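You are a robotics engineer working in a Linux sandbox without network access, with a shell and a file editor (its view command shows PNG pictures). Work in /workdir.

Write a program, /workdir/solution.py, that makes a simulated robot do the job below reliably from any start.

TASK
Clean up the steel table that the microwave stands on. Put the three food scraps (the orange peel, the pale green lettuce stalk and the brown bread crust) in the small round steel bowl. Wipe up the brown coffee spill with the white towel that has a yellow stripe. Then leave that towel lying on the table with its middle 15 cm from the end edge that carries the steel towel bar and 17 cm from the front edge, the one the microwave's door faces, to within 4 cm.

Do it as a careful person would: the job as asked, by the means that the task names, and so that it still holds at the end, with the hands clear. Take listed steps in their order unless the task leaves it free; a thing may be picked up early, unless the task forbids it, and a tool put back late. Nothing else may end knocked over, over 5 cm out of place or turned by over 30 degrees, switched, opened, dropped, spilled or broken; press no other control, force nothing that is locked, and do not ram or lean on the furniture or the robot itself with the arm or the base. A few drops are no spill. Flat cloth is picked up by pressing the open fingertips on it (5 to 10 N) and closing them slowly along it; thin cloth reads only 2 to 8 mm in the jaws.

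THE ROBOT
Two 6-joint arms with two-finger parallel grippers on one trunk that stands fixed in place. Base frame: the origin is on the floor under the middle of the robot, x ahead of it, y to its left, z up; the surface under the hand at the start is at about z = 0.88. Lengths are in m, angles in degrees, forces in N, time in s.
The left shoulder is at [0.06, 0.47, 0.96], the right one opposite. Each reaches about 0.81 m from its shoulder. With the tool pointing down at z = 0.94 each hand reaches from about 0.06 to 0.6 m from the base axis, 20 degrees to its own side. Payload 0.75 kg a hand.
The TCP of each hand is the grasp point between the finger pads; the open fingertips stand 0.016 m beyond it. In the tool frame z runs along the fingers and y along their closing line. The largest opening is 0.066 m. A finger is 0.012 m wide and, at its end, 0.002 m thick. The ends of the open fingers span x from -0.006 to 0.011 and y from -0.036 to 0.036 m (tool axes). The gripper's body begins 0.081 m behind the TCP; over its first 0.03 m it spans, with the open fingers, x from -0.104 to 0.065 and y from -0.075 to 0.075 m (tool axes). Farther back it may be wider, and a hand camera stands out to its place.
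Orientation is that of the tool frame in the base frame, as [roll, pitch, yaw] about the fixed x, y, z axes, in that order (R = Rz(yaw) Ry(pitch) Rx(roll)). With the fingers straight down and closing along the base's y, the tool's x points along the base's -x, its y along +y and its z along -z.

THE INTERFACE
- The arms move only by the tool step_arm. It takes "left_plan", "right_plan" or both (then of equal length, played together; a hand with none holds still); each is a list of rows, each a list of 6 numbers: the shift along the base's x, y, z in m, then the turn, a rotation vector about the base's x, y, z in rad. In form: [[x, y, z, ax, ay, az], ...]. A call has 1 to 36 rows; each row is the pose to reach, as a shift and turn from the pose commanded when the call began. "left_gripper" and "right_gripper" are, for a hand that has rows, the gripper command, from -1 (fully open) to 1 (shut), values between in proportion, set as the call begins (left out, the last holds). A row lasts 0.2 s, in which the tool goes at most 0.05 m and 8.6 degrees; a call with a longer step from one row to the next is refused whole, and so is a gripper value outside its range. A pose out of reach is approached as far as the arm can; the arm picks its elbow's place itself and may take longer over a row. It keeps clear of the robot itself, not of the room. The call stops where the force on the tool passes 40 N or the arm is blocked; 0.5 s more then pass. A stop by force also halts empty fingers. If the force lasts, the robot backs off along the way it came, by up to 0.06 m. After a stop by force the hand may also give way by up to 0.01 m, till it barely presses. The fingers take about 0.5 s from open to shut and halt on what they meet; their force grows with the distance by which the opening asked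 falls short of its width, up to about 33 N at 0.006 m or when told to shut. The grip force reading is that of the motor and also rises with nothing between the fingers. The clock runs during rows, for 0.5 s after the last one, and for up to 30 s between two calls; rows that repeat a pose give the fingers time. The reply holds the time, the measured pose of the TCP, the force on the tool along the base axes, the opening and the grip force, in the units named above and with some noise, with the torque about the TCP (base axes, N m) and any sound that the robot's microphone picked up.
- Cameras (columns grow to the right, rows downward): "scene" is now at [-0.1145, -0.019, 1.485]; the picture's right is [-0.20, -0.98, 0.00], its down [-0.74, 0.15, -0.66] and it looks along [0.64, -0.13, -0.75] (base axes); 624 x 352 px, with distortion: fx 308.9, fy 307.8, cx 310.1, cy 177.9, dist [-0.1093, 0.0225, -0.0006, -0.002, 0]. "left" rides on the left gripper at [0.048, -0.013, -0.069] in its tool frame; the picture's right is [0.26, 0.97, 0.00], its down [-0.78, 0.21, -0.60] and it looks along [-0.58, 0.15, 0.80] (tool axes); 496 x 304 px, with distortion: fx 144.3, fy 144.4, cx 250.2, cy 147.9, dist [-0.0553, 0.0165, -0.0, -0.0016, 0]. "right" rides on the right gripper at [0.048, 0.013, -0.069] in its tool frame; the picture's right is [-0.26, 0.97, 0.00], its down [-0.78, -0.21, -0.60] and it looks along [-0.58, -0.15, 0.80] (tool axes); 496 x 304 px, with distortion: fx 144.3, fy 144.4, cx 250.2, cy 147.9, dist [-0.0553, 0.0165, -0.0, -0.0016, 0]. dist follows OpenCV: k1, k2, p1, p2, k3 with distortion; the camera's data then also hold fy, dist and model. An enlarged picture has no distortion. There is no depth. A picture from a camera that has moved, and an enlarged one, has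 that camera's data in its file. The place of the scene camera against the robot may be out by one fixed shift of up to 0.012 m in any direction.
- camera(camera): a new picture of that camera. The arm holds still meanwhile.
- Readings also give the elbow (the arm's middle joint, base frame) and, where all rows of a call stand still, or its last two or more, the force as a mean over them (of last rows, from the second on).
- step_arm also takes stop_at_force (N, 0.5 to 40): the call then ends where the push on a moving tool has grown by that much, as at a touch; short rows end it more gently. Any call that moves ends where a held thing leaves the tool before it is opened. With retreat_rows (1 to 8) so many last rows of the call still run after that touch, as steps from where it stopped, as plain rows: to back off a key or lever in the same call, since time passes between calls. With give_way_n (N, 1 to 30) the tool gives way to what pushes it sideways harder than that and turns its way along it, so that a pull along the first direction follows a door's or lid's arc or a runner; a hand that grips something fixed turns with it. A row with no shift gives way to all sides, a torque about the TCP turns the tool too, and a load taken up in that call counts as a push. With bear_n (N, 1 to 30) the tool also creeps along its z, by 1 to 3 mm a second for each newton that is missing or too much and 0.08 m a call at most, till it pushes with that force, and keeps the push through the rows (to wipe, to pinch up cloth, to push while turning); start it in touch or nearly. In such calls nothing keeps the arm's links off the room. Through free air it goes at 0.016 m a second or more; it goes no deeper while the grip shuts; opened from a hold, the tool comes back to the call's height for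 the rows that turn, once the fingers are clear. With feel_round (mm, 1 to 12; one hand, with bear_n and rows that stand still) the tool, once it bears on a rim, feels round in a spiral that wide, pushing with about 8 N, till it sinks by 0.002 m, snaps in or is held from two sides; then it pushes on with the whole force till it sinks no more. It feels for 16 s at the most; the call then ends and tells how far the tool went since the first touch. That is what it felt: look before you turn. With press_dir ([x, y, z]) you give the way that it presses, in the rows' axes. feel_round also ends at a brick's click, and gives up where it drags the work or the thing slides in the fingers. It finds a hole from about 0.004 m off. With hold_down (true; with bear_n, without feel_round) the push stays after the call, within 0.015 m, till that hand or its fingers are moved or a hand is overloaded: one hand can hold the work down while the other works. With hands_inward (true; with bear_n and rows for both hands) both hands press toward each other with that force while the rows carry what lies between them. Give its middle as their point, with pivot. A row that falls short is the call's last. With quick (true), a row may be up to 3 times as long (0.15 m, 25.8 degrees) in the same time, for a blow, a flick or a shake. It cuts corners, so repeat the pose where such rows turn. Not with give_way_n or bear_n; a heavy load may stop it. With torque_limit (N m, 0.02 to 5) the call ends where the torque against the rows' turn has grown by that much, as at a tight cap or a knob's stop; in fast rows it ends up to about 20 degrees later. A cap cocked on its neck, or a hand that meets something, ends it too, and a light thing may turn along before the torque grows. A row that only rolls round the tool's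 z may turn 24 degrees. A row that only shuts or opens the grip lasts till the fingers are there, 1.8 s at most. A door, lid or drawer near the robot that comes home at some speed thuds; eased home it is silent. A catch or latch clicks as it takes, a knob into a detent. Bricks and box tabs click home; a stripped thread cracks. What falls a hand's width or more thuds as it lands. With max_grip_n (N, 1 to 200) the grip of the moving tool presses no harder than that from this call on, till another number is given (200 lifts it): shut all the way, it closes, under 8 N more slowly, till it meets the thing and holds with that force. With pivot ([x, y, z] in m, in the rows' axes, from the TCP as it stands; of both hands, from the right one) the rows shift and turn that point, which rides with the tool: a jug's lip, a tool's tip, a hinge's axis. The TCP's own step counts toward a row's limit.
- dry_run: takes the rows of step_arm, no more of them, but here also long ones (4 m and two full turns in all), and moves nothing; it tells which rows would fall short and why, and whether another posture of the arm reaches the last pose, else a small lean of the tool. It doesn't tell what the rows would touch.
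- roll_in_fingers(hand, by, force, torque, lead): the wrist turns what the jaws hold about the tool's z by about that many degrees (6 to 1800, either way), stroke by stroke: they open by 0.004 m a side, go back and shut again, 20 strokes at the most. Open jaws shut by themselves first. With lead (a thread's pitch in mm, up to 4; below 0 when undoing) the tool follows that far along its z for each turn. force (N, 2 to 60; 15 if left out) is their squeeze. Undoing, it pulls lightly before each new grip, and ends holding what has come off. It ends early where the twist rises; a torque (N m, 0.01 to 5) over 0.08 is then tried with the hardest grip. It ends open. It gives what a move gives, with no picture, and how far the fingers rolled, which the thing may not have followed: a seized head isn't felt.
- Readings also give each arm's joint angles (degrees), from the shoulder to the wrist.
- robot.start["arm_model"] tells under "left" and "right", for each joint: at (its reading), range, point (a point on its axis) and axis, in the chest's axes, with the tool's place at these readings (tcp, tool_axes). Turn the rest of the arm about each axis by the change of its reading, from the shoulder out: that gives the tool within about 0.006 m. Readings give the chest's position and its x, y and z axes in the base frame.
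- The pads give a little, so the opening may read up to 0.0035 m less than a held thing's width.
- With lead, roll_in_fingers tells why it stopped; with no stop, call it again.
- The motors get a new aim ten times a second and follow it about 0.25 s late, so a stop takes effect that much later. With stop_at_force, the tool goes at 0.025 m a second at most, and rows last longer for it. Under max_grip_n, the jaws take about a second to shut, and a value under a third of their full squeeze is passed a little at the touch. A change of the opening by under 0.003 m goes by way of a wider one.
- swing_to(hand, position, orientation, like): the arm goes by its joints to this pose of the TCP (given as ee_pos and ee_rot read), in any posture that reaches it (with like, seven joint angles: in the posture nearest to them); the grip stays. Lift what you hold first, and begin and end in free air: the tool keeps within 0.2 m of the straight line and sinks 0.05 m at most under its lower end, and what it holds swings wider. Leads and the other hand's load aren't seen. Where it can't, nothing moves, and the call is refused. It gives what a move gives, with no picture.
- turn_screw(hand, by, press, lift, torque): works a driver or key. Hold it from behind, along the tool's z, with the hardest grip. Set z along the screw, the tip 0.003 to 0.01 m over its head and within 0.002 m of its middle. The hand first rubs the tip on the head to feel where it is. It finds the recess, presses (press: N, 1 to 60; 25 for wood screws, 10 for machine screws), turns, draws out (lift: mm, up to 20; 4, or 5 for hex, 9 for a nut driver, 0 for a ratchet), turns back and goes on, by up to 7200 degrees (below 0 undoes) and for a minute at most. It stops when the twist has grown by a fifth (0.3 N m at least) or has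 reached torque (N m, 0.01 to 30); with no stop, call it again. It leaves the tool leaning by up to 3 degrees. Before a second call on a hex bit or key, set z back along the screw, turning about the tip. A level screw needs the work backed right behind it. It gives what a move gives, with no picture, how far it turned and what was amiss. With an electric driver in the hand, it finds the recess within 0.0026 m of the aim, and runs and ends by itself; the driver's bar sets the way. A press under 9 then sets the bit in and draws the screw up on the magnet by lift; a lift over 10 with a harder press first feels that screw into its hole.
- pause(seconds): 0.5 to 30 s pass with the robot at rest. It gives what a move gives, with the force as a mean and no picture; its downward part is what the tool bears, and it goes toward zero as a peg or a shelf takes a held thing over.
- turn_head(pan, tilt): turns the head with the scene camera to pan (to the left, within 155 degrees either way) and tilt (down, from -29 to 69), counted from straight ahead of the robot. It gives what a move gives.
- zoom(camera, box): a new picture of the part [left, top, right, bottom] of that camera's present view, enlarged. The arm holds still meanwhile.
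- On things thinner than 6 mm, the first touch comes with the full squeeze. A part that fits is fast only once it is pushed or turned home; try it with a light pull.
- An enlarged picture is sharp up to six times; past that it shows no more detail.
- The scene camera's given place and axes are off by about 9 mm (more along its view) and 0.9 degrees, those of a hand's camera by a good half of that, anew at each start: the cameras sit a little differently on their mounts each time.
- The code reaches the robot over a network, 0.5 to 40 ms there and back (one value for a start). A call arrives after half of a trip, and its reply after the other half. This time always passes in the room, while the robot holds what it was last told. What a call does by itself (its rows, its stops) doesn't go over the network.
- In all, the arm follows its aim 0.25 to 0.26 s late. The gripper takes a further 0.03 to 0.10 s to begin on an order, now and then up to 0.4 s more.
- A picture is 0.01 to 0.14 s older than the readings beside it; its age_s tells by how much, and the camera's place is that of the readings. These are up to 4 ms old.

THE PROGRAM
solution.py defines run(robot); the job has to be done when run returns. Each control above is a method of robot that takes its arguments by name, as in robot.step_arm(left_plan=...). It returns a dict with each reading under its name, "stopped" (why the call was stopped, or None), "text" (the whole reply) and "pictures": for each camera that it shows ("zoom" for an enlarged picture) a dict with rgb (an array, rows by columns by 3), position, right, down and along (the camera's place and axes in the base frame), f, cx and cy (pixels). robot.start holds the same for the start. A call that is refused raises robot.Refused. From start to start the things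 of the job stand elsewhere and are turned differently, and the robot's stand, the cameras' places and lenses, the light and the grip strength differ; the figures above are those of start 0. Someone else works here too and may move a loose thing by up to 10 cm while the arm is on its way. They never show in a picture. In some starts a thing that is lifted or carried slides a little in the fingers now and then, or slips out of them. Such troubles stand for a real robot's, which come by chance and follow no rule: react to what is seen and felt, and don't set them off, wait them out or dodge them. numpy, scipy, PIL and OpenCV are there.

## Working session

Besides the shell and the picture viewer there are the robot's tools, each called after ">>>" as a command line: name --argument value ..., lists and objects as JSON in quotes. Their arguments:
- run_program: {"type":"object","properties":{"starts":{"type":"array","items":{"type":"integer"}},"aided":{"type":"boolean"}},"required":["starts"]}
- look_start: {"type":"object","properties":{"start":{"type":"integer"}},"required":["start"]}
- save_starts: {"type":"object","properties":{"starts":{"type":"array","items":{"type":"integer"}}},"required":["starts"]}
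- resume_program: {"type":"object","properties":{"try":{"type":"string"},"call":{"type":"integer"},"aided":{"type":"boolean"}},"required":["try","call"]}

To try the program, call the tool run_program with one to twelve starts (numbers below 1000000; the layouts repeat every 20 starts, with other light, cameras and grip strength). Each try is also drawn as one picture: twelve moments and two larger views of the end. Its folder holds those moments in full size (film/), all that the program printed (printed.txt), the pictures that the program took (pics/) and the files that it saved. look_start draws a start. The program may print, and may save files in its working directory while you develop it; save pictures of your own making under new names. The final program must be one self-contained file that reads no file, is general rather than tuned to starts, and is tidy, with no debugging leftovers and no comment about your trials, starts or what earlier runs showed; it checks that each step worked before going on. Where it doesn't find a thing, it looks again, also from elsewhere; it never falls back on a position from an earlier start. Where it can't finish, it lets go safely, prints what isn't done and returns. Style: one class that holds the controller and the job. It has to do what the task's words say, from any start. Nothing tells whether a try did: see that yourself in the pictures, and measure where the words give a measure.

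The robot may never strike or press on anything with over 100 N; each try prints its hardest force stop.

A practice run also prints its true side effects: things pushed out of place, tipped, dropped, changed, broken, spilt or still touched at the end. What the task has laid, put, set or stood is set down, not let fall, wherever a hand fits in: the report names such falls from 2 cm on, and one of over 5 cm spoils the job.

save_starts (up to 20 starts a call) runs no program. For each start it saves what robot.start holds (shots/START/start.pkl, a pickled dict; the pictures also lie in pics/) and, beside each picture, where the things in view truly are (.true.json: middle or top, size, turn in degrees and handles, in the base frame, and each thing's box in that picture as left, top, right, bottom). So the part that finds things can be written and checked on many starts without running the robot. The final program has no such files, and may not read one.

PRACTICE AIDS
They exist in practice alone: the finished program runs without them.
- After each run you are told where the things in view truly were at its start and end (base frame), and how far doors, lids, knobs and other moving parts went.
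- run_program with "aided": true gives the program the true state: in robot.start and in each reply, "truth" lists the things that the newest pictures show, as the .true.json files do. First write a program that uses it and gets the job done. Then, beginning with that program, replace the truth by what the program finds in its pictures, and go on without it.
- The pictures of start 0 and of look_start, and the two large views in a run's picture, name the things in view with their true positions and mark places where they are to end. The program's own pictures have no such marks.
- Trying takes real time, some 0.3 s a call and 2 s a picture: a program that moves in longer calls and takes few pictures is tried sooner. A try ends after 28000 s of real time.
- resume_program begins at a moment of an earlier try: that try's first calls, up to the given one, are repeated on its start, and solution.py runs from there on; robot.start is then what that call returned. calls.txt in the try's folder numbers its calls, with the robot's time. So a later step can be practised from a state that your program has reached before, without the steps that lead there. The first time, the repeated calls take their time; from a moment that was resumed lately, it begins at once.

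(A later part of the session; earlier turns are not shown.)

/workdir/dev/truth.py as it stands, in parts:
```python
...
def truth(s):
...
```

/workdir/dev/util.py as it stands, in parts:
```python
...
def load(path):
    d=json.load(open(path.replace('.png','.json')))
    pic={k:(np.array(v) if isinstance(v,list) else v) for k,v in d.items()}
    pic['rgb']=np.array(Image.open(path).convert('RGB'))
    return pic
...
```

View /workdir/runs/046_start900/film.png

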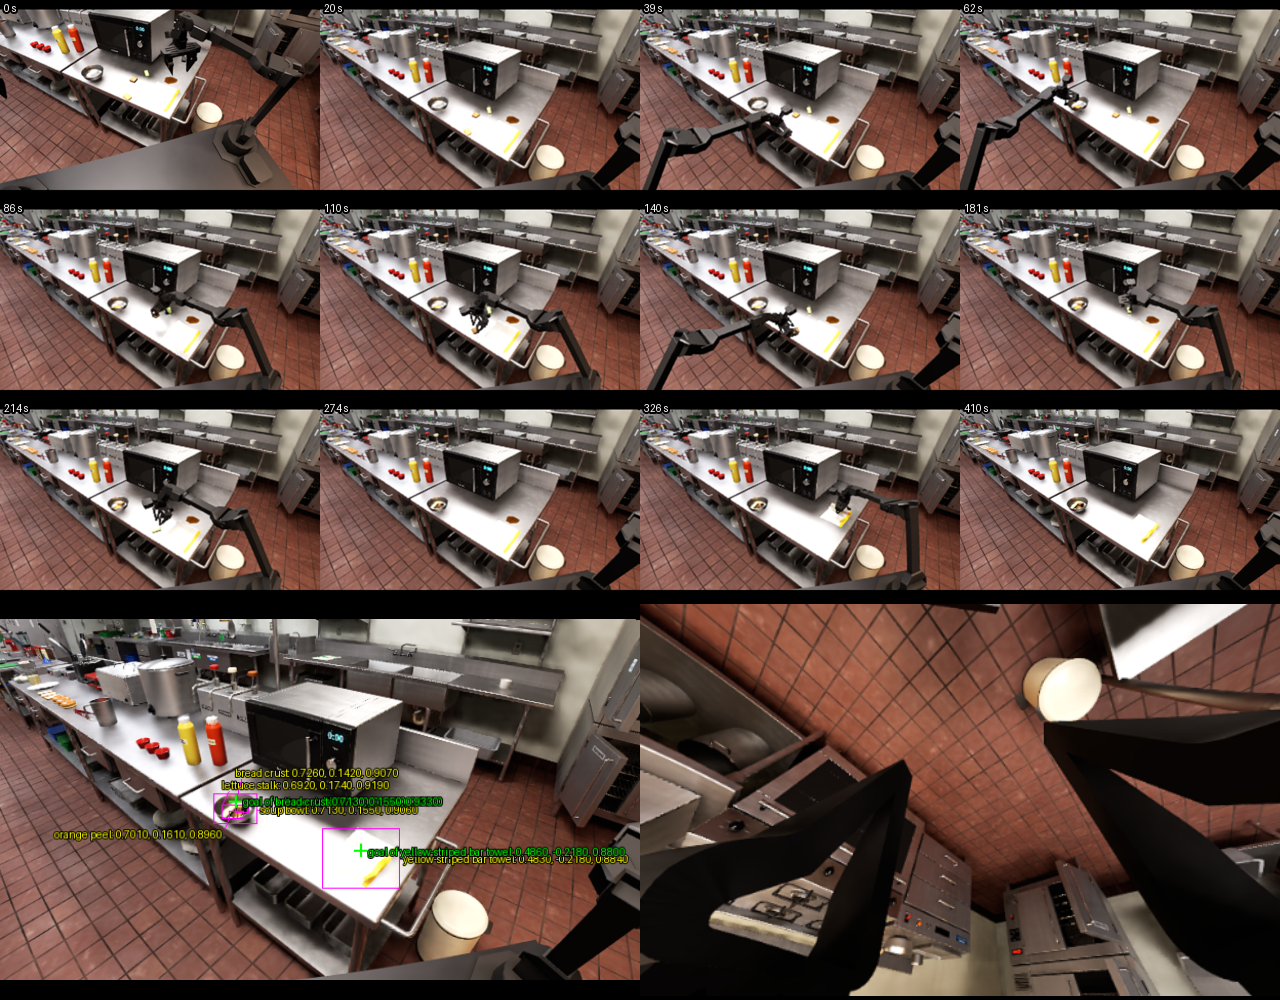

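```bash
cd /workdir && cat dev/check_final.py; cat dev/towel_err.py; cat dev/truth.py; ls runs/046_start900 runs/046_start900/film; cp solution.py /tmp/solution_final_046.py
```

```text
import sys,glob,json,cv2,numpy as np,os
run=sys.argv[1]; cols=[]
for d in sorted(glob.glob(f'/workdir/runs/{run}_start*')):
    files=sorted(glob.glob(d+'/pics/*.png'),key=lambda f:int(os.path.basename(f).split('_')[0]))
    sc=[(int(os.path.basename(f).split('_')[0]),f) for f in files if f.endswith('_zoom.png') and json.load(open(f[:-3]+'json'))['position'][2]>1.4]
    ns={n:f for n,f in sc}
    fourth=[n for n in ns if all(n-k in ns for k in(1,2,3)) and n+1 not in ns]
    R=lambda f:cv2.resize(cv2.imread(f),(300,200),interpolation=cv2.INTER_AREA)
    im=np.vstack([R(ns[fourth[0]]),R(ns[fourth[-1]]),R(sc[-1][1])])
    cv2.putText(im,d.split('start')[-1],(5,20),0,0.7,(255,0,255),2); cols.append(im)
n=(len(cols)+1)//2
while len(cols)<2*n: cols.append(cols[0]*0)
cv2.imwrite('/tmp/v.png',np.vstack([np.hstack(cols[:n]),np.hstack(cols[n:])]))
import sys,re; sys.path.insert(0,'dev')
from util import *
from truth import truth
for r in sorted(sum((glob.glob(f'runs/{a}_start*') for a in sys.argv[1:]),[])):
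    if not os.path.exists(r+'/log.txt'): continue
    L=open(r+'/log.txt').read().split('\n'); T=truth(int(r.split('start')[1])); A=np.array([T['u'],T['v']])
    m=[l for l in L if l.startswith('locate_table')]
    if not m or not any(l.startswith('pinch_towel') for l in L): continue
    nums=[float(x) for x in re.findall(r'-?\d+\.\d+',m[0])]; corner=np.array(nums[:2]); v=np.array(nums[2:4]); axes=np.array([[-v[1],v[0]],v])
    he=np.zeros(2); row=[]; tr=None; k=0; last=None
    for l in L:
        if l.startswith('check_scrap') and 'TROUBLE' not in l: he=np.array(eval(l[l.rindex('['):]))
        if l.startswith('switch_to'): he=he+np.array(eval(l[l.rindex('['):]))
        mm=re.search(r"'yellow', \[([-0-9.]+), ([-0-9.]+), ([-0-9.]+)",l)
        if mm: tr=np.array([float(mm.group(1)),float(mm.group(2))])
        if l.startswith('pinch_towel [') : k+=1
        if l.startswith('survey'):
            mm=re.search(r"\{'xy': \[([-0-9.]+), ([-0-9.]+)\], 'turn': ([-0-9.]+), 'size': \[0.18",l)
            if mm and tr is not None:
                p=(np.array([float(mm.group(1)),float(mm.group(2))])-corner-he)@axes.T; t=(tr-T['corner'])@A.T
                s=f"{k}: true-goal {((t-[0.15,0.17])*1e3).round().astype(int)} seen-true {((p+[0.008,0.002]-t)*1e3).round().astype(int)} a{(float(mm.group(3))-np.degrees(np.arctan2(v[1],v[0]))+45)%90-45:.0f}"
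                s=re.sub(r'\[ +','[',re.sub(r' +',' ',s))
                if row and last==k: row[-1]=s
                else: row.append(s)
                last=k
    print(r[5:],' | '.join(x.split('seen-true')[1] if x.startswith('0:') else x for x in row))
import json,numpy as np
def truth(s):
    T={}
    for c in ['scene','left','right']:
        for t in json.load(open(f'/workdir/shots/{s%20}/pics/000_{c}.true.json'))['things']:
            T[t['name']]=t
    tw=np.array(T['yellow-striped bar towel']['centre'][:2]); cs=np.array(T['yellow-striped bar towel']['corners'])[:,:2]
    d=cs[0]-cs[3]; a=np.radians(round(np.degrees(np.arctan2(d[1],d[0]))/45)*45)
    v=np.array([np.cos(a),np.sin(a)]); u=np.array([-v[1],v[0]])
    T['corner']=tw-0.113*u-0.12*v; T['u']=u; T['v']=v
    return T
if __name__=='__main__':
    for s in range(20):
        T=truth(s); f=lambda n:((np.array(T[n]['centre'][:2])-T['corner'])@np.array([T['u'],T['v']]).T).round(3)
        print(s,T['corner'].round(3),T['v'].round(2),[ (n[:5],*f(n).tolist()) for n in ['orange peel','lettuce stalk','bread crust','soup bowl']])
runs/046_start900:
calls.txt
film
film.png
pics
printed.txt
solution.py

runs/046_start900/film:
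00_0s.png
01_20s.png
02_39s.png
03_62s.png
04_86s.png
05_110s.png
06_140s.png
07_181s.png
08_214s.png
09_274s.png
10_326s.png
11_410s.png
```

>>> run_program --starts '[901,902,903,904,905,906,907,908,909]'

```text
start 901: the program ran to its end; ended at 487 s after 308 calls; force stops 0; side effects: none; picture: runs/047_start901/film.png
truly, at the start (base frame, m): orange peel middle [0.31, -0.163, 0.887], turned -118.0 degrees; soup bowl middle [0.454, 0.02, 0.906], turned -65.0 degrees; lettuce stalk middle [0.316, -0.281, 0.888], turned -100.0 degrees; bread crust middle [0.47, -0.127, 0.889], turned -97.0 degrees; yellow-striped bar towel middle [0.348, -0.397, 0.884], its own corners [[0.26, -0.323, 0.881], [0.259, -0.33, 0.883], [0.265, -0.33, 0.884], [0.271, -0.326, 0.885]], 26% lying open; oil bottle lid middle [0.43, 0.53, 1.083], turned -90.0 degrees; hot sauce bottle lid middle [0.5, 0.43, 1.083], turned -90.0 degrees; oil bottle middle [0.43, 0.53, 0.984], turned -90.0 degrees; hot sauce bottle middle [0.5, 0.43, 0.984], turned -90.0 degrees; dip cup middle [0.37, 0.7, 0.898], turned -90.0 degrees; microwave time dial middle [0.563, -0.138, 1.037], turned to 0.0 degrees (shut 0.0, open 330.0); dip cup middle [0.37, 0.8, 0.898], turned -90.0 degrees
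truly, at the end (base frame, m): orange peel middle [0.458, 0.021, 0.897], turned -134.0 degrees; soup bowl middle [0.456, 0.011, 0.906], turned -72.0 degrees; lettuce stalk middle [0.469, -0.005, 0.903], turned -138.0 degrees; bread crust middle [0.433, 0.013, 0.91], turned -119.0 degrees; yellow-striped bar towel middle [0.4, -0.344, 0.886], its own corners [[0.319, -0.263, 0.881], [0.319, -0.267, 0.883], [0.328, -0.267, 0.884], [0.304, -0.316, 0.885]], 26% lying open; oil bottle lid middle [0.43, 0.53, 1.083], turned -90.0 degrees; dip cup middle [0.37, 0.7, 0.898], turned -90.0 degrees; oil bottle middle [0.43, 0.53, 0.984], turned -90.0 degrees; dip cup middle [0.37, 0.9, 0.898], turned -90.0 degrees
truly, parts that move: microwave time dial turns from 0 (shut) to 330 (open) degrees: 0 at the start, 0 to 0 on the way, 0 at the end; microwave start button slides from 0 (shut) to 2 (open) mm: -0 at the start, -0 to -0 on the way, -0 at the end; microwave stop button slides from 0 (shut) to 2 (open) mm: -0 at the start, -0 to -0 on the way, -0 at the end; microwave door turns from 0 (shut) to 100 (open) degrees: 0 at the start, 0 to 0 on the way, 0 at the end; microwave turntable turns from 0 (shut) to 90 (open) degrees: 0 at the start, 0 to 0 on the way, 0 at the end
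Done: putting the scraps in the bowl.
Done: leaving the bowl in its place.
Done: wiping up the spill.
Done: laying the towel in its place.

start 902: the program ran to its end; ended at 340 s after 214 calls; force stops 0; side effects: none; picture: runs/047_start902/film.png
truly, at the start (base frame, m): orange peel middle [0.319, -0.229, 0.887], turned 33.0 degrees; soup bowl middle [0.287, 0.044, 0.906], turned 95.0 degrees; lettuce stalk middle [0.451, -0.113, 0.888], turned 46.0 degrees; bread crust middle [0.454, -0.224, 0.889], turned -178.0 degrees; yellow-striped bar towel middle [0.348, -0.397, 0.884], its own corners [[0.26, -0.323, 0.881], [0.259, -0.33, 0.883], [0.265, -0.33, 0.884], [0.27, -0.326, 0.885]], 26% lying open; oil bottle lid middle [0.43, 0.53, 1.083], turned -90.0 degrees; hot sauce bottle lid middle [0.5, 0.43, 1.083], turned -90.0 degrees; oil bottle middle [0.43, 0.53, 0.984], turned -90.0 degrees; hot sauce bottle middle [0.5, 0.43, 0.984], turned -90.0 degrees; dip cup middle [0.37, 0.7, 0.898], turned -90.0 degrees; dip cup middle [0.37, 0.8, 0.898], turned -90.0 degrees; microwave time dial middle [0.563, -0.139, 1.037], turned to 0.0 degrees (shut 0.0, open 330.0); microwave door middle [0.588, 0.106, 1.031], turned to 0.0 degrees (shut 0.0, open 100.0); microwave start button middle [0.572, -0.161, 0.929], slid to -0.0 (shut 0.0, open 0.002)
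truly, at the end (base frame, m): orange peel middle [0.29, 0.055, 0.894], turned 69.0 degrees; soup bowl middle [0.289, 0.05, 0.906], turned 97.0 degrees; lettuce stalk middle [0.268, 0.061, 0.909], turned 110.0 degrees; bread crust middle [0.314, 0.048, 0.91], turned -158.0 degrees; yellow-striped bar towel middle [0.393, -0.353, 0.885], its own corners [[0.321, -0.26, 0.881], [0.319, -0.271, 0.883], [0.325, -0.272, 0.884], [0.328, -0.274, 0.886]], 26% lying open; oil bottle lid middle [0.43, 0.53, 1.083], turned -90.0 degrees; dip cup middle [0.37, 0.7, 0.898], turned -90.0 degrees; oil bottle middle [0.43, 0.53, 0.984], turned -90.0 degrees; dip cup middle [0.37, 0.9, 0.898], turned -90.0 degrees
truly, parts that move: microwave time dial turns from 0 (shut) to 330 (open) degrees: 0 at the start, 0 to 0 on the way, 0 at the end; microwave door turns from 0 (shut) to 100 (open) degrees: 0 at the start, 0 to 0 on the way, 0 at the end; microwave start button slides from 0 (shut) to 2 (open) mm: -0 at the start, -0 to -0 on the way, -0 at the end; microwave stop button slides from 0 (shut) to 2 (open) mm: -0 at the start, -0 to -0 on the way, -0 at the end; microwave turntable turns from 0 (shut) to 90 (open) degrees: 0 at the start, 0 to 0 on the way, 0 at the end
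Done: putting the scraps in the bowl.
Done: leaving the bowl in its place.
Done: wiping up the spill.
Done: laying the towel in its place.

start 903: the program ran to its end; ended at 317 s after 193 calls; force stops 0; side effects: none; picture: runs/047_start903/film.png
truly, at the start (base frame, m): orange peel middle [0.439, -0.127, 0.887], turned -43.0 degrees; soup bowl middle [0.573, -0.065, 0.906], turned 69.0 degrees; lettuce stalk middle [0.534, -0.252, 0.888], turned -2.0 degrees; bread crust middle [0.692, -0.272, 0.889], turned 61.0 degrees; yellow-striped bar towel middle [0.39, -0.314, 0.884], its own corners [[0.38, -0.2, 0.881], [0.374, -0.204, 0.883], [0.379, -0.208, 0.884], [0.385, -0.21, 0.885]], 26% lying open
truly, at the end (base frame, m): orange peel middle [0.557, -0.077, 0.908], turned 47.0 degrees; soup bowl middle [0.569, -0.065, 0.906], turned 66.0 degrees; lettuce stalk middle [0.571, -0.044, 0.901], turned 31.0 degrees; bread crust middle [0.589, -0.083, 0.919], turned 73.0 degrees; yellow-striped bar towel middle [0.45, -0.317, 0.884], its own corners [[0.443, -0.204, 0.881], [0.437, -0.208, 0.883], [0.442, -0.212, 0.884], [0.447, -0.211, 0.885]], 27% lying open
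truly, parts that move: microwave time dial turns from 0 (shut) to 330 (open) degrees: 0 at the start, 0 to 0 on the way, 0 at the end; microwave start button slides from 0 (shut) to 2 (open) mm: -0 at the start, -0 to -0 on the way, -0 at the end; microwave stop button slides from 0 (shut) to 2 (open) mm: -0 at the start, -0 to -0 on the way, -0 at the end; microwave door turns from 0 (shut) to 100 (open) degrees: 0 at the start, 0 to 0 on the way, 0 at the end; microwave turntable turns from 0 (shut) to 90 (open) degrees: 0 at the start, 0 to 0 on the way, 0 at the end
Done: putting the scraps in the bowl.
Done: leaving the bowl in its place.
Done: wiping up the spill.
Done: laying the towel in its place.

start 904: the program ran to its end; ended at 372 s after 218 calls; force stops 0; side effects: none; picture: runs/047_start904/film.png
truly, at the start (base frame, m): orange peel middle [0.347, -0.177, 0.887], turned 83.0 degrees; soup bowl middle [0.42, 0.23, 0.906], turned -176.0 degrees; lettuce stalk middle [0.414, 0.069, 0.888], turned -132.0 degrees; bread crust middle [0.502, -0.074, 0.889], turned -49.0 degrees; yellow-striped bar towel middle [0.398, -0.347, 0.884], its own corners [[0.31, -0.273, 0.881], [0.309, -0.28, 0.883], [0.315, -0.28, 0.884], [0.321, -0.276, 0.885]], 26% lying open; microwave table top [0.668, -0.04, 0.88], turned -90.0 degrees; oil bottle lid middle [0.48, 0.58, 1.083], turned -90.0 degrees; hot sauce bottle lid middle [0.55, 0.48, 1.083], turned -90.0 degrees; oil bottle middle [0.48, 0.58, 0.984], turned -90.0 degrees; hot sauce bottle middle [0.55, 0.48, 0.984], turned -90.0 degrees; microwave time dial middle [0.613, -0.088, 1.037], turned to 0.0 degrees (shut 0.0, open 330.0); dip cup middle [0.42, 0.75, 0.898], turned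 -90.0 degrees; microwave start button middle [0.622, -0.11, 0.929], slid to -0.0 (shut 0.0, open 0.002); microwave stop button middle [0.622, -0.066, 0.929], slid to -0.0 (shut 0.0, open 0.002); microwave door middle [0.638, 0.156, 1.031], turned to 0.0 degrees (shut 0.0, open 100.0); dip cup middle [0.42, 0.85, 0.898], turned -90.0 degrees
truly, at the end (base frame, m): orange peel middle [0.426, 0.241, 0.917], turned -157.0 degrees; soup bowl middle [0.414, 0.224, 0.906], turned -172.0 degrees; lettuce stalk middle [0.395, 0.226, 0.901], turned -42.0 degrees; bread crust middle [0.426, 0.2, 0.911], turned -44.0 degrees; yellow-striped bar towel middle [0.454, -0.298, 0.884], its own corners [[0.378, -0.212, 0.881], [0.376, -0.218, 0.882], [0.382, -0.217, 0.884], [0.381, -0.222, 0.885]], 27% lying open; oil bottle lid middle [0.48, 0.58, 1.083], turned -90.0 degrees; dip cup middle [0.42, 0.75, 0.898], turned -90.0 degrees; oil bottle middle [0.48, 0.58, 0.984], turned -90.0 degrees
truly, parts that move: microwave time dial turns from 0 (shut) to 330 (open) degrees: 0 at the start, 0 to 0 on the way, 0 at the end; microwave start button slides from 0 (shut) to 2 (open) mm: -0 at the start, -0 to -0 on the way, -0 at the end; microwave stop button slides from 0 (shut) to 2 (open) mm: -0 at the start, -0 to -0 on the way, -0 at the end; microwave door turns from 0 (shut) to 100 (open) degrees: 0 at the start, 0 to 0 on the way, 0 at the end; microwave turntable turns from 0 (shut) to 90 (open) degrees: 0 at the start, 0 to 0 on the way, 0 at the end
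Done: putting the scraps in the bowl.
Done: leaving the bowl in its place.
Done: wiping up the spill.
Done: laying the towel in its place.

start 905: the program ran to its end; ended at 433 s after 262 calls; force stops 0; side effects: none; picture: runs/047_start905/film.png
truly, at the start (base frame, m): orange peel middle [0.426, -0.004, 0.887], turned 21.0 degrees; soup bowl middle [0.701, 0.136, 0.906], turned -47.0 degrees; lettuce stalk middle [0.568, -0.173, 0.888], turned -171.0 degrees; bread crust middle [0.66, -0.054, 0.889], turned -20.0 degrees; yellow-striped bar towel middle [0.39, -0.173, 0.884], its own corners [[0.38, -0.058, 0.881], [0.374, -0.063, 0.883], [0.379, -0.067, 0.884], [0.385, -0.068, 0.885]], 26% lying open; microwave table top [0.798, -0.147, 0.88], turned -135.0 degrees; microwave time dial middle [0.724, -0.142, 1.037], turned to 0.0 degrees (shut 0.0, open 330.0)
truly, at the end (base frame, m): soup bowl middle [0.694, 0.136, 0.906], turned -42.0 degrees; lettuce stalk middle [0.685, 0.141, 0.909], turned -25.0 degrees; bread crust middle [0.669, 0.121, 0.912], turned -30.0 degrees; yellow-striped bar towel middle [0.446, -0.176, 0.886], its own corners [[0.454, -0.071, 0.881], [0.448, -0.074, 0.883], [0.451, -0.08, 0.885], [0.427, -0.065, 0.881]], 25% lying open
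truly, parts that move: microwave time dial turns from 0 (shut) to 330 (open) degrees: 0 at the start, 0 to 0 on the way, 0 at the end; microwave start button slides from 0 (shut) to 2 (open) mm: -0 at the start, -0 to -0 on the way, -0 at the end; microwave stop button slides from 0 (shut) to 2 (open) mm: -0 at the start, -0 to -0 on the way, -0 at the end; microwave door turns from 0 (shut) to 100 (open) degrees: 0 at the start, 0 to 0 on the way, 0 at the end; microwave turntable turns from 0 (shut) to 90 (open) degrees: 0 at the start, 0 to 0 on the way, 0 at the end
Done: putting the scraps in the bowl.
Done: leaving the bowl in its place.
Done: wiping up the spill.
Done: laying the towel in its place.

start 906: the program ran to its end; ended at 427 s after 253 calls; force stops 0; side effects: none; picture: runs/047_start906/film.png
truly, at the start (base frame, m): orange peel middle [0.267, -0.054, 0.887], turned -14.0 degrees; soup bowl middle [0.396, 0.18, 0.906], turned 167.0 degrees; lettuce stalk middle [0.427, -0.058, 0.888], turned 31.0 degrees; bread crust middle [0.503, 0.041, 0.889], turned 132.0 degrees; yellow-striped bar towel middle [0.348, -0.297, 0.884], its own corners [[0.26, -0.223, 0.881], [0.259, -0.23, 0.883], [0.265, -0.23, 0.884], [0.271, -0.226, 0.885]], 26% lying open; microwave time dial middle [0.563, -0.038, 1.037], turned to 0.0 degrees (shut 0.0, open 330.0); microwave door middle [0.588, 0.206, 1.031], turned to 0.0 degrees (shut 0.0, open 100.0); microwave stop button middle [0.572, -0.016, 0.929], slid to -0.0 (shut 0.0, open 0.002); microwave start button middle [0.572, -0.06, 0.929], slid to -0.0 (shut 0.0, open 0.002)
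truly, at the end (base frame, m): orange peel middle [0.415, 0.168, 0.898], turned -39.0 degrees; soup bowl middle [0.401, 0.179, 0.906], turned 164.0 degrees; lettuce stalk middle [0.401, 0.203, 0.905], turned 12.0 degrees; bread crust middle [0.419, 0.176, 0.92], turned 11.0 degrees; yellow-striped bar towel middle [0.394, -0.254, 0.885], its own corners [[0.311, -0.17, 0.881], [0.308, -0.187, 0.883], [0.314, -0.185, 0.884], [0.322, -0.185, 0.886]], 27% lying open; microwave table top [0.618, 0.01, 0.88], turned -90.0 degrees; oil bottle lid middle [0.43, 0.63, 1.083], turned -90.0 degrees; oil bottle middle [0.43, 0.63, 0.984], turned -90.0 degrees; dip cup middle [0.37, 0.8, 0.898], turned -90.0 degrees; dip cup middle [0.37, 0.9, 0.898], turned -90.0 degrees; hot sauce bottle lid middle [0.5, 0.53, 1.083], turned -90.0 degrees; hot sauce bottle middle [0.5, 0.53, 0.984], turned -90.0 degrees
truly, parts that move: microwave time dial turns from 0 (shut) to 330 (open) degrees: 0 at the start, 0 to 0 on the way, 0 at the end; microwave door turns from 0 (shut) to 100 (open) degrees: 0 at the start, 0 to 0 on the way, 0 at the end; microwave stop button slides from 0 (shut) to 2 (open) mm: -0 at the start, -0 to -0 on the way, -0 at the end; microwave start button slides from 0 (shut) to 2 (open) mm: -0 at the start, -0 to -0 on the way, -0 at the end; microwave turntable turns from 0 (shut) to 90 (open) degrees: 0 at the start, 0 to 0 on the way, 0 at the end
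Done: putting the scraps in the bowl.
Done: leaving the bowl in its place.
Done: wiping up the spill.
Done: laying the towel in its place.

start 907: the program ran to its end; ended at 462 s after 280 calls; force stops 0; side effects: none; picture: runs/047_start907/film.png
truly, at the start (base frame, m): orange peel middle [0.565, -0.046, 0.887], turned 60.0 degrees; soup bowl middle [0.6, 0.093, 0.906], turned 132.0 degrees; lettuce stalk middle [0.505, -0.126, 0.888], turned -152.0 degrees; bread crust middle [0.552, -0.185, 0.889], turned -103.0 degrees; yellow-striped bar towel middle [0.39, -0.173, 0.884], its own corners [[0.38, -0.058, 0.881], [0.374, -0.063, 0.883], [0.379, -0.067, 0.884], [0.385, -0.068, 0.885]], 26% lying open; microwave time dial middle [0.724, -0.142, 1.037], turned to 0.0 degrees (shut 0.0, open 330.0); microwave start button middle [0.715, -0.164, 0.929], slid to -0.0 (shut 0.0, open 0.002)
truly, at the end (base frame, m): orange peel middle [0.609, 0.089, 0.894], turned 55.0 degrees; soup bowl middle [0.601, 0.093, 0.906], turned 132.0 degrees; lettuce stalk middle [0.619, 0.079, 0.909], turned -20.0 degrees; bread crust middle [0.58, 0.103, 0.909], turned 66.0 degrees; yellow-striped bar towel middle [0.446, -0.181, 0.887], its own corners [[0.422, -0.073, 0.881], [0.413, -0.084, 0.883], [0.449, -0.085, 0.884], [0.453, -0.084, 0.884]], 24% lying open
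truly, parts that move: microwave time dial turns from 0 (shut) to 330 (open) degrees: 0 at the start, 0 to 0 on the way, 0 at the end; microwave start button slides from 0 (shut) to 2 (open) mm: -0 at the start, -0 to -0 on the way, -0 at the end; microwave stop button slides from 0 (shut) to 2 (open) mm: -0 at the start, -0 to -0 on the way, -0 at the end; microwave door turns from 0 (shut) to 100 (open) degrees: 0 at the start, 0 to 0 on the way, 0 at the end
Looking again, because a scrap is no longer where it was.
Done: putting the scraps in the bowl.
Done: leaving the bowl in its place.
Done: wiping up the spill.
Done: laying the towel in its place.

start 908: the program ran to its end; ended at 344 s after 212 calls; force stops 1, the hardest at 40 N; side effects: none; picture: runs/047_start908/film.png
truly, at the start (base frame, m): orange peel middle [0.404, -0.235, 0.887], turned -167.0 degrees; soup bowl middle [0.304, -0.04, 0.906], turned -157.0 degrees; lettuce stalk middle [0.309, -0.296, 0.888], turned -7.0 degrees; bread crust middle [0.482, -0.102, 0.889], turned -34.0 degrees; yellow-striped bar towel middle [0.348, -0.397, 0.884], its own corners [[0.26, -0.323, 0.881], [0.259, -0.33, 0.883], [0.265, -0.33, 0.884], [0.27, -0.326, 0.885]], 26% lying open; oil bottle lid middle [0.43, 0.53, 1.083], turned -90.0 degrees; hot sauce bottle lid middle [0.5, 0.43, 1.083], turned -90.0 degrees; oil bottle middle [0.43, 0.53, 0.984], turned -90.0 degrees; hot sauce bottle middle [0.5, 0.43, 0.984], turned -90.0 degrees; dip cup middle [0.37, 0.7, 0.898], turned -90.0 degrees; microwave time dial middle [0.563, -0.139, 1.037], turned to 0.0 degrees (shut 0.0, open 330.0); dip cup middle [0.37, 0.8, 0.898], turned -90.0 degrees; microwave start button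 middle [0.572, -0.161, 0.929], slid to -0.0 (shut 0.0, open 0.002)
truly, at the end (base frame, m): orange peel middle [0.316, -0.019, 0.9], turned -121.0 degrees; soup bowl middle [0.305, -0.039, 0.906], turned -157.0 degrees; lettuce stalk middle [0.313, -0.025, 0.918], turned 61.0 degrees; bread crust middle [0.291, -0.062, 0.902], turned -29.0 degrees; yellow-striped bar towel middle [0.401, -0.347, 0.885], its own corners [[0.328, -0.253, 0.881], [0.324, -0.27, 0.883], [0.329, -0.271, 0.884], [0.334, -0.272, 0.886]], 26% lying open; oil bottle lid middle [0.43, 0.53, 1.083], turned -90.0 degrees; dip cup middle [0.37, 0.7, 0.898], turned -90.0 degrees; dip cup middle [0.37, 0.8, 0.898], turned -90.0 degrees; oil bottle middle [0.43, 0.53, 0.984], turned -90.0 degrees; dip cup middle [0.37, 0.9, 0.898], turned -90.0 degrees; hot sauce bottle lid middle [0.5, 0.43, 1.083], turned -90.0 degrees
truly, parts that move: microwave time dial turns from 0 (shut) to 330 (open) degrees: 0 at the start, 0 to 0 on the way, 0 at the end; microwave start button slides from 0 (shut) to 2 (open) mm: -0 at the start, -0 to -0 on the way, -0 at the end; microwave stop button slides from 0 (shut) to 2 (open) mm: -0 at the start, -0 to -0 on the way, -0 at the end; microwave door turns from 0 (shut) to 100 (open) degrees: 0 at the start, 0 to 0 on the way, 0 at the end; microwave turntable turns from 0 (shut) to 90 (open) degrees: 0 at the start, 0 to 0 on the way, 0 at the end
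Done: putting the scraps in the bowl.
Done: leaving the bowl in its place.
Done: wiping up the spill.
Done: laying the towel in its place.

start 909: the program ran to its end; ended at 419 s after 264 calls; force stops 1, the hardest at 40 N; side effects: none; picture: runs/047_start909/film.png
truly, at the start (base frame, m): orange peel middle [0.301, -0.254, 0.887], turned -169.0 degrees; soup bowl middle [0.406, 0.006, 0.906], turned -128.0 degrees; lettuce stalk middle [0.405, -0.268, 0.888], turned -18.0 degrees; bread crust middle [0.487, -0.193, 0.889], turned -104.0 degrees; yellow-striped bar towel middle [0.348, -0.397, 0.884], its own corners [[0.26, -0.323, 0.881], [0.259, -0.33, 0.883], [0.265, -0.33, 0.884], [0.271, -0.326, 0.885]], 26% lying open; oil bottle lid middle [0.43, 0.53, 1.083], turned -90.0 degrees; hot sauce bottle lid middle [0.5, 0.43, 1.083], turned -90.0 degrees; oil bottle middle [0.43, 0.53, 0.984], turned -90.0 degrees; hot sauce bottle middle [0.5, 0.43, 0.984], turned -90.0 degrees; dip cup middle [0.37, 0.7, 0.898], turned -90.0 degrees; dip cup middle [0.37, 0.8, 0.898], turned -90.0 degrees; microwave time dial middle [0.563, -0.138, 1.037], turned to 0.0 degrees (shut 0.0, open 330.0); microwave door middle [0.588, 0.106, 1.031], turned to 0.0 degrees (shut 0.0, open 100.0); microwave start button middle [0.572, -0.16, 0.929], slid to -0.0 (shut 0.0, open 0.002)
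truly, at the end (base frame, m): orange peel middle [0.418, 0.023, 0.899], turned -125.0 degrees; soup bowl middle [0.406, 0.005, 0.906], turned -127.0 degrees; lettuce stalk middle [0.386, 0.024, 0.906], turned 54.0 degrees; bread crust middle [0.394, -0.018, 0.902], turned -34.0 degrees; yellow-striped bar towel middle [0.395, -0.359, 0.887], its own corners [[0.321, -0.267, 0.881], [0.313, -0.294, 0.882], [0.324, -0.3, 0.885], [0.33, -0.302, 0.886]], 26% lying open; oil bottle lid middle [0.43, 0.53, 1.083], turned -90.0 degrees; dip cup middle [0.37, 0.7, 0.898], turned -90.0 degrees; oil bottle middle [0.43, 0.53, 0.984], turned -90.0 degrees; dip cup middle [0.37, 0.9, 0.898], turned -90.0 degrees
truly, parts that move: microwave time dial turns from 0 (shut) to 330 (open) degrees: 0 at the start, 0 to 0 on the way, 0 at the end; microwave door turns from 0 (shut) to 100 (open) degrees: 0 at the start, 0 to 0 on the way, 0 at the end; microwave start button slides from 0 (shut) to 2 (open) mm: -0 at the start, -0 to -0 on the way, -0 at the end; microwave stop button slides from 0 (shut) to 2 (open) mm: -0 at the start, -0 to -0 on the way, -0 at the end; microwave turntable turns from 0 (shut) to 90 (open) degrees: 0 at the start, 0 to 0 on the way, 0 at the end
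Looking again, because a scrap is no longer where it was.
Done: putting the scraps in the bowl.
Done: leaving the bowl in its place.
Looking again, because the right hand was stopped (stopped in row 4 (right hand): the force on the tool passed its limit at 40 N (the readings are from after the stop); the commanded pose is now the measured one).
Done: wiping up the spill.
Done: laying the towel in its place.
```

```bash
cd /workdir && python3 dev/check_final.py 047; for s in 908 909; do echo == $s; grep -n -i -B4 -A4 "stop" runs/047_start$s/calls.txt | cut -c1-260 | head -40; done
```

```text
== 908
== 909
```

View /tmp/v.png

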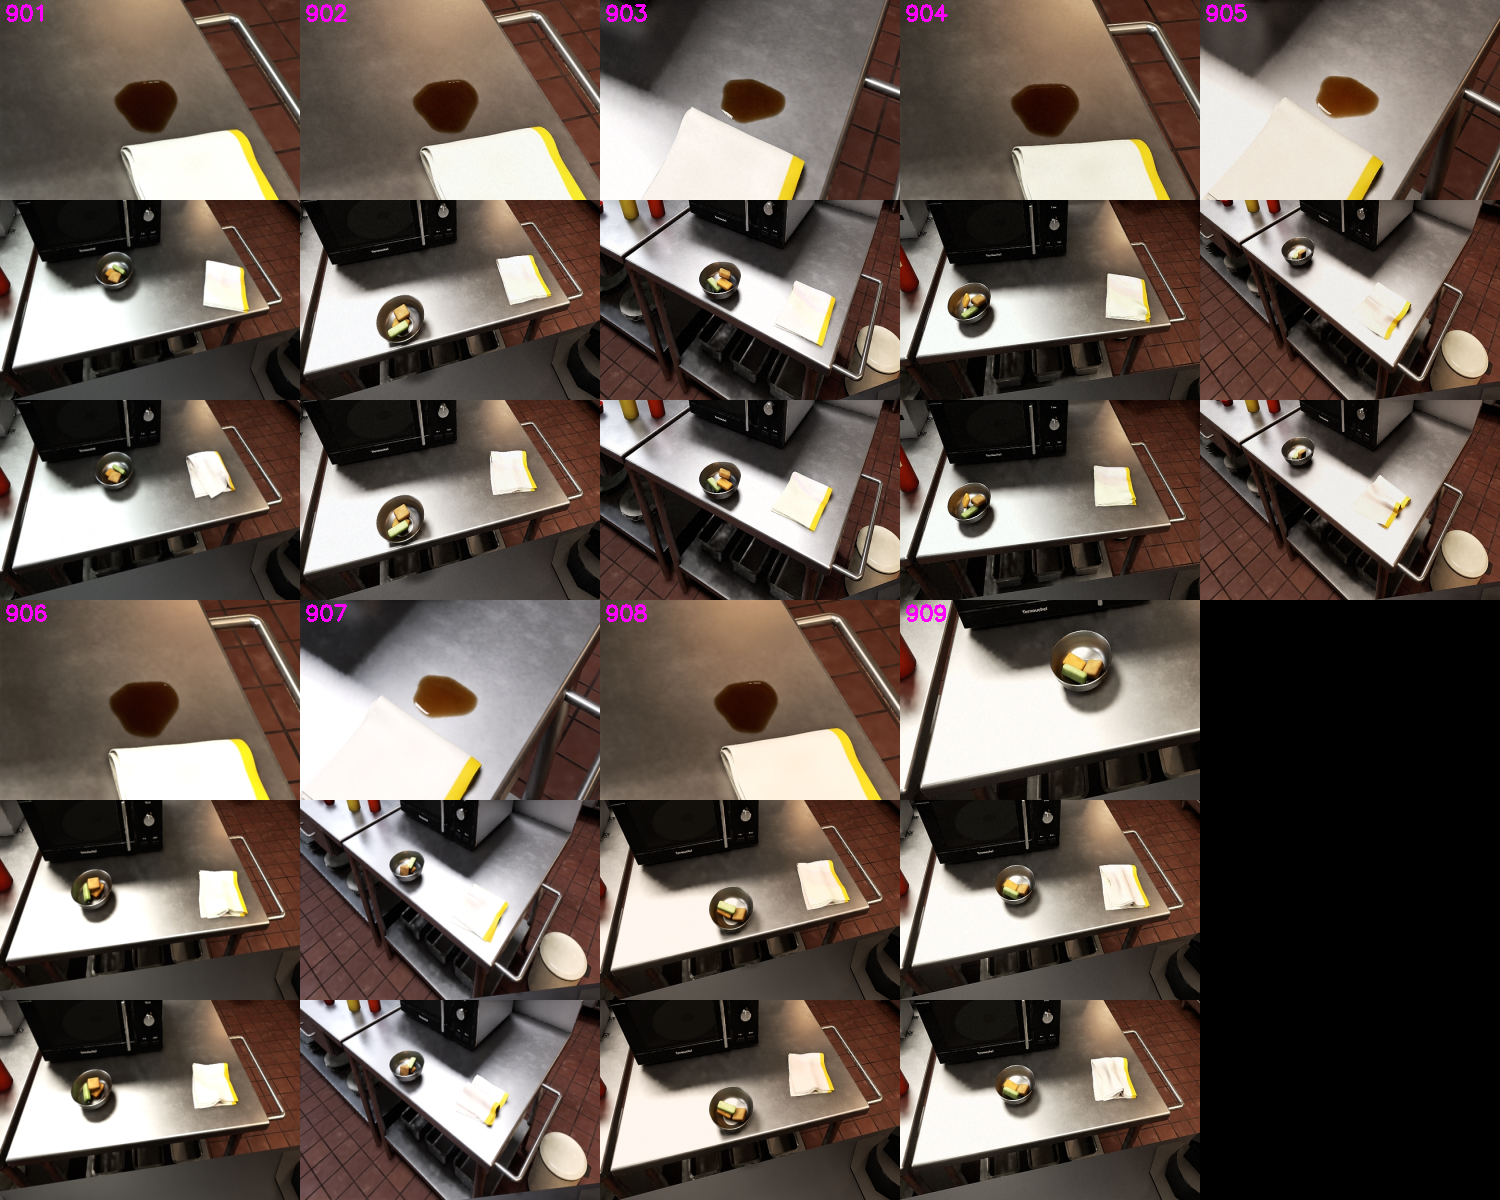

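```bash
cd /workdir && python3 - <<'E'
import sys,numpy as np,glob,cv2,json,os
sys.path.insert(0,'dev')
from truth import truth
ends={900:(0.483,-0.218),901:(0.4,-0.344),902:(0.393,-0.353),903:(0.45,-0.317),904:(0.454,-0.298),905:(0.446,-0.176),906:(0.394,-0.254),907:(0.446,-0.181),908:(0.401,-0.347),909:(0.395,-0.359)}
for s,p in ends.items():
    T=truth(s); g=T['corner']+0.15*T['u']+0.17*T['v']
    print(s,round(np.linalg.norm(g-p)*1000),'mm')
d='runs/047_start905'
files=sorted(glob.glob(d+'/pics/*.png'),key=lambda f:int(os.path.basename(f).split('_')[0]))
sc=[f for f in files if f.endswith('_zoom.png') and json.load(open(f[:-3]+'json'))['position'][2]>1.4]
ims=[]
for f in sc:
    j=json.load(open(f[:-3]+'json')); im=cv2.imread(f)
    dd=np.array([0.697,0.136,0.91])-j['position']; z=dd@j['along']
    x=j['f']*(dd@j['right'])/z+j['cx']; y=j['f']*(dd@j['down'])/z+j['cy']; r=j['f']*0.09/z
    if r>40 and r<x<im.shape[1]-r and r*.6<y<im.shape[0]-r*.6:
        c=cv2.getRectSubPix(im,(int(2*r),int(2*r)),(x,y)); c=cv2.resize(c,(300,300),interpolation=cv2.INTER_CUBIC)
        cv2.putText(c,os.path.basename(f)[:3],(5,20),0,0.7,(255,0,255),2); ims.append(c)
print(len(ims))
while len(ims)%5: ims.append(ims[0]*0)
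cv2.imwrite('/tmp/v.png',np.vstack([np.hstack(ims[i:i+5]) for i in range(0,len(ims),5)]))
E
head -5 runs/047_start909/calls.txt | cut -c1-300; wc -l runs/047_start909/calls.txt
```

```text
900 4 mm
901 16 mm
902 9 mm
903 6 mm
904 13 mm
905 8 mm
906 7 mm
907 6 mm
908 13 mm
909 3 mm
34
1 4.5 s step_arm
2 8.6 s step_arm
3 9.7 s turn_head
4 9.7 s camera
5 10.9 s turn_head
264 runs/047_start909/calls.txt
```

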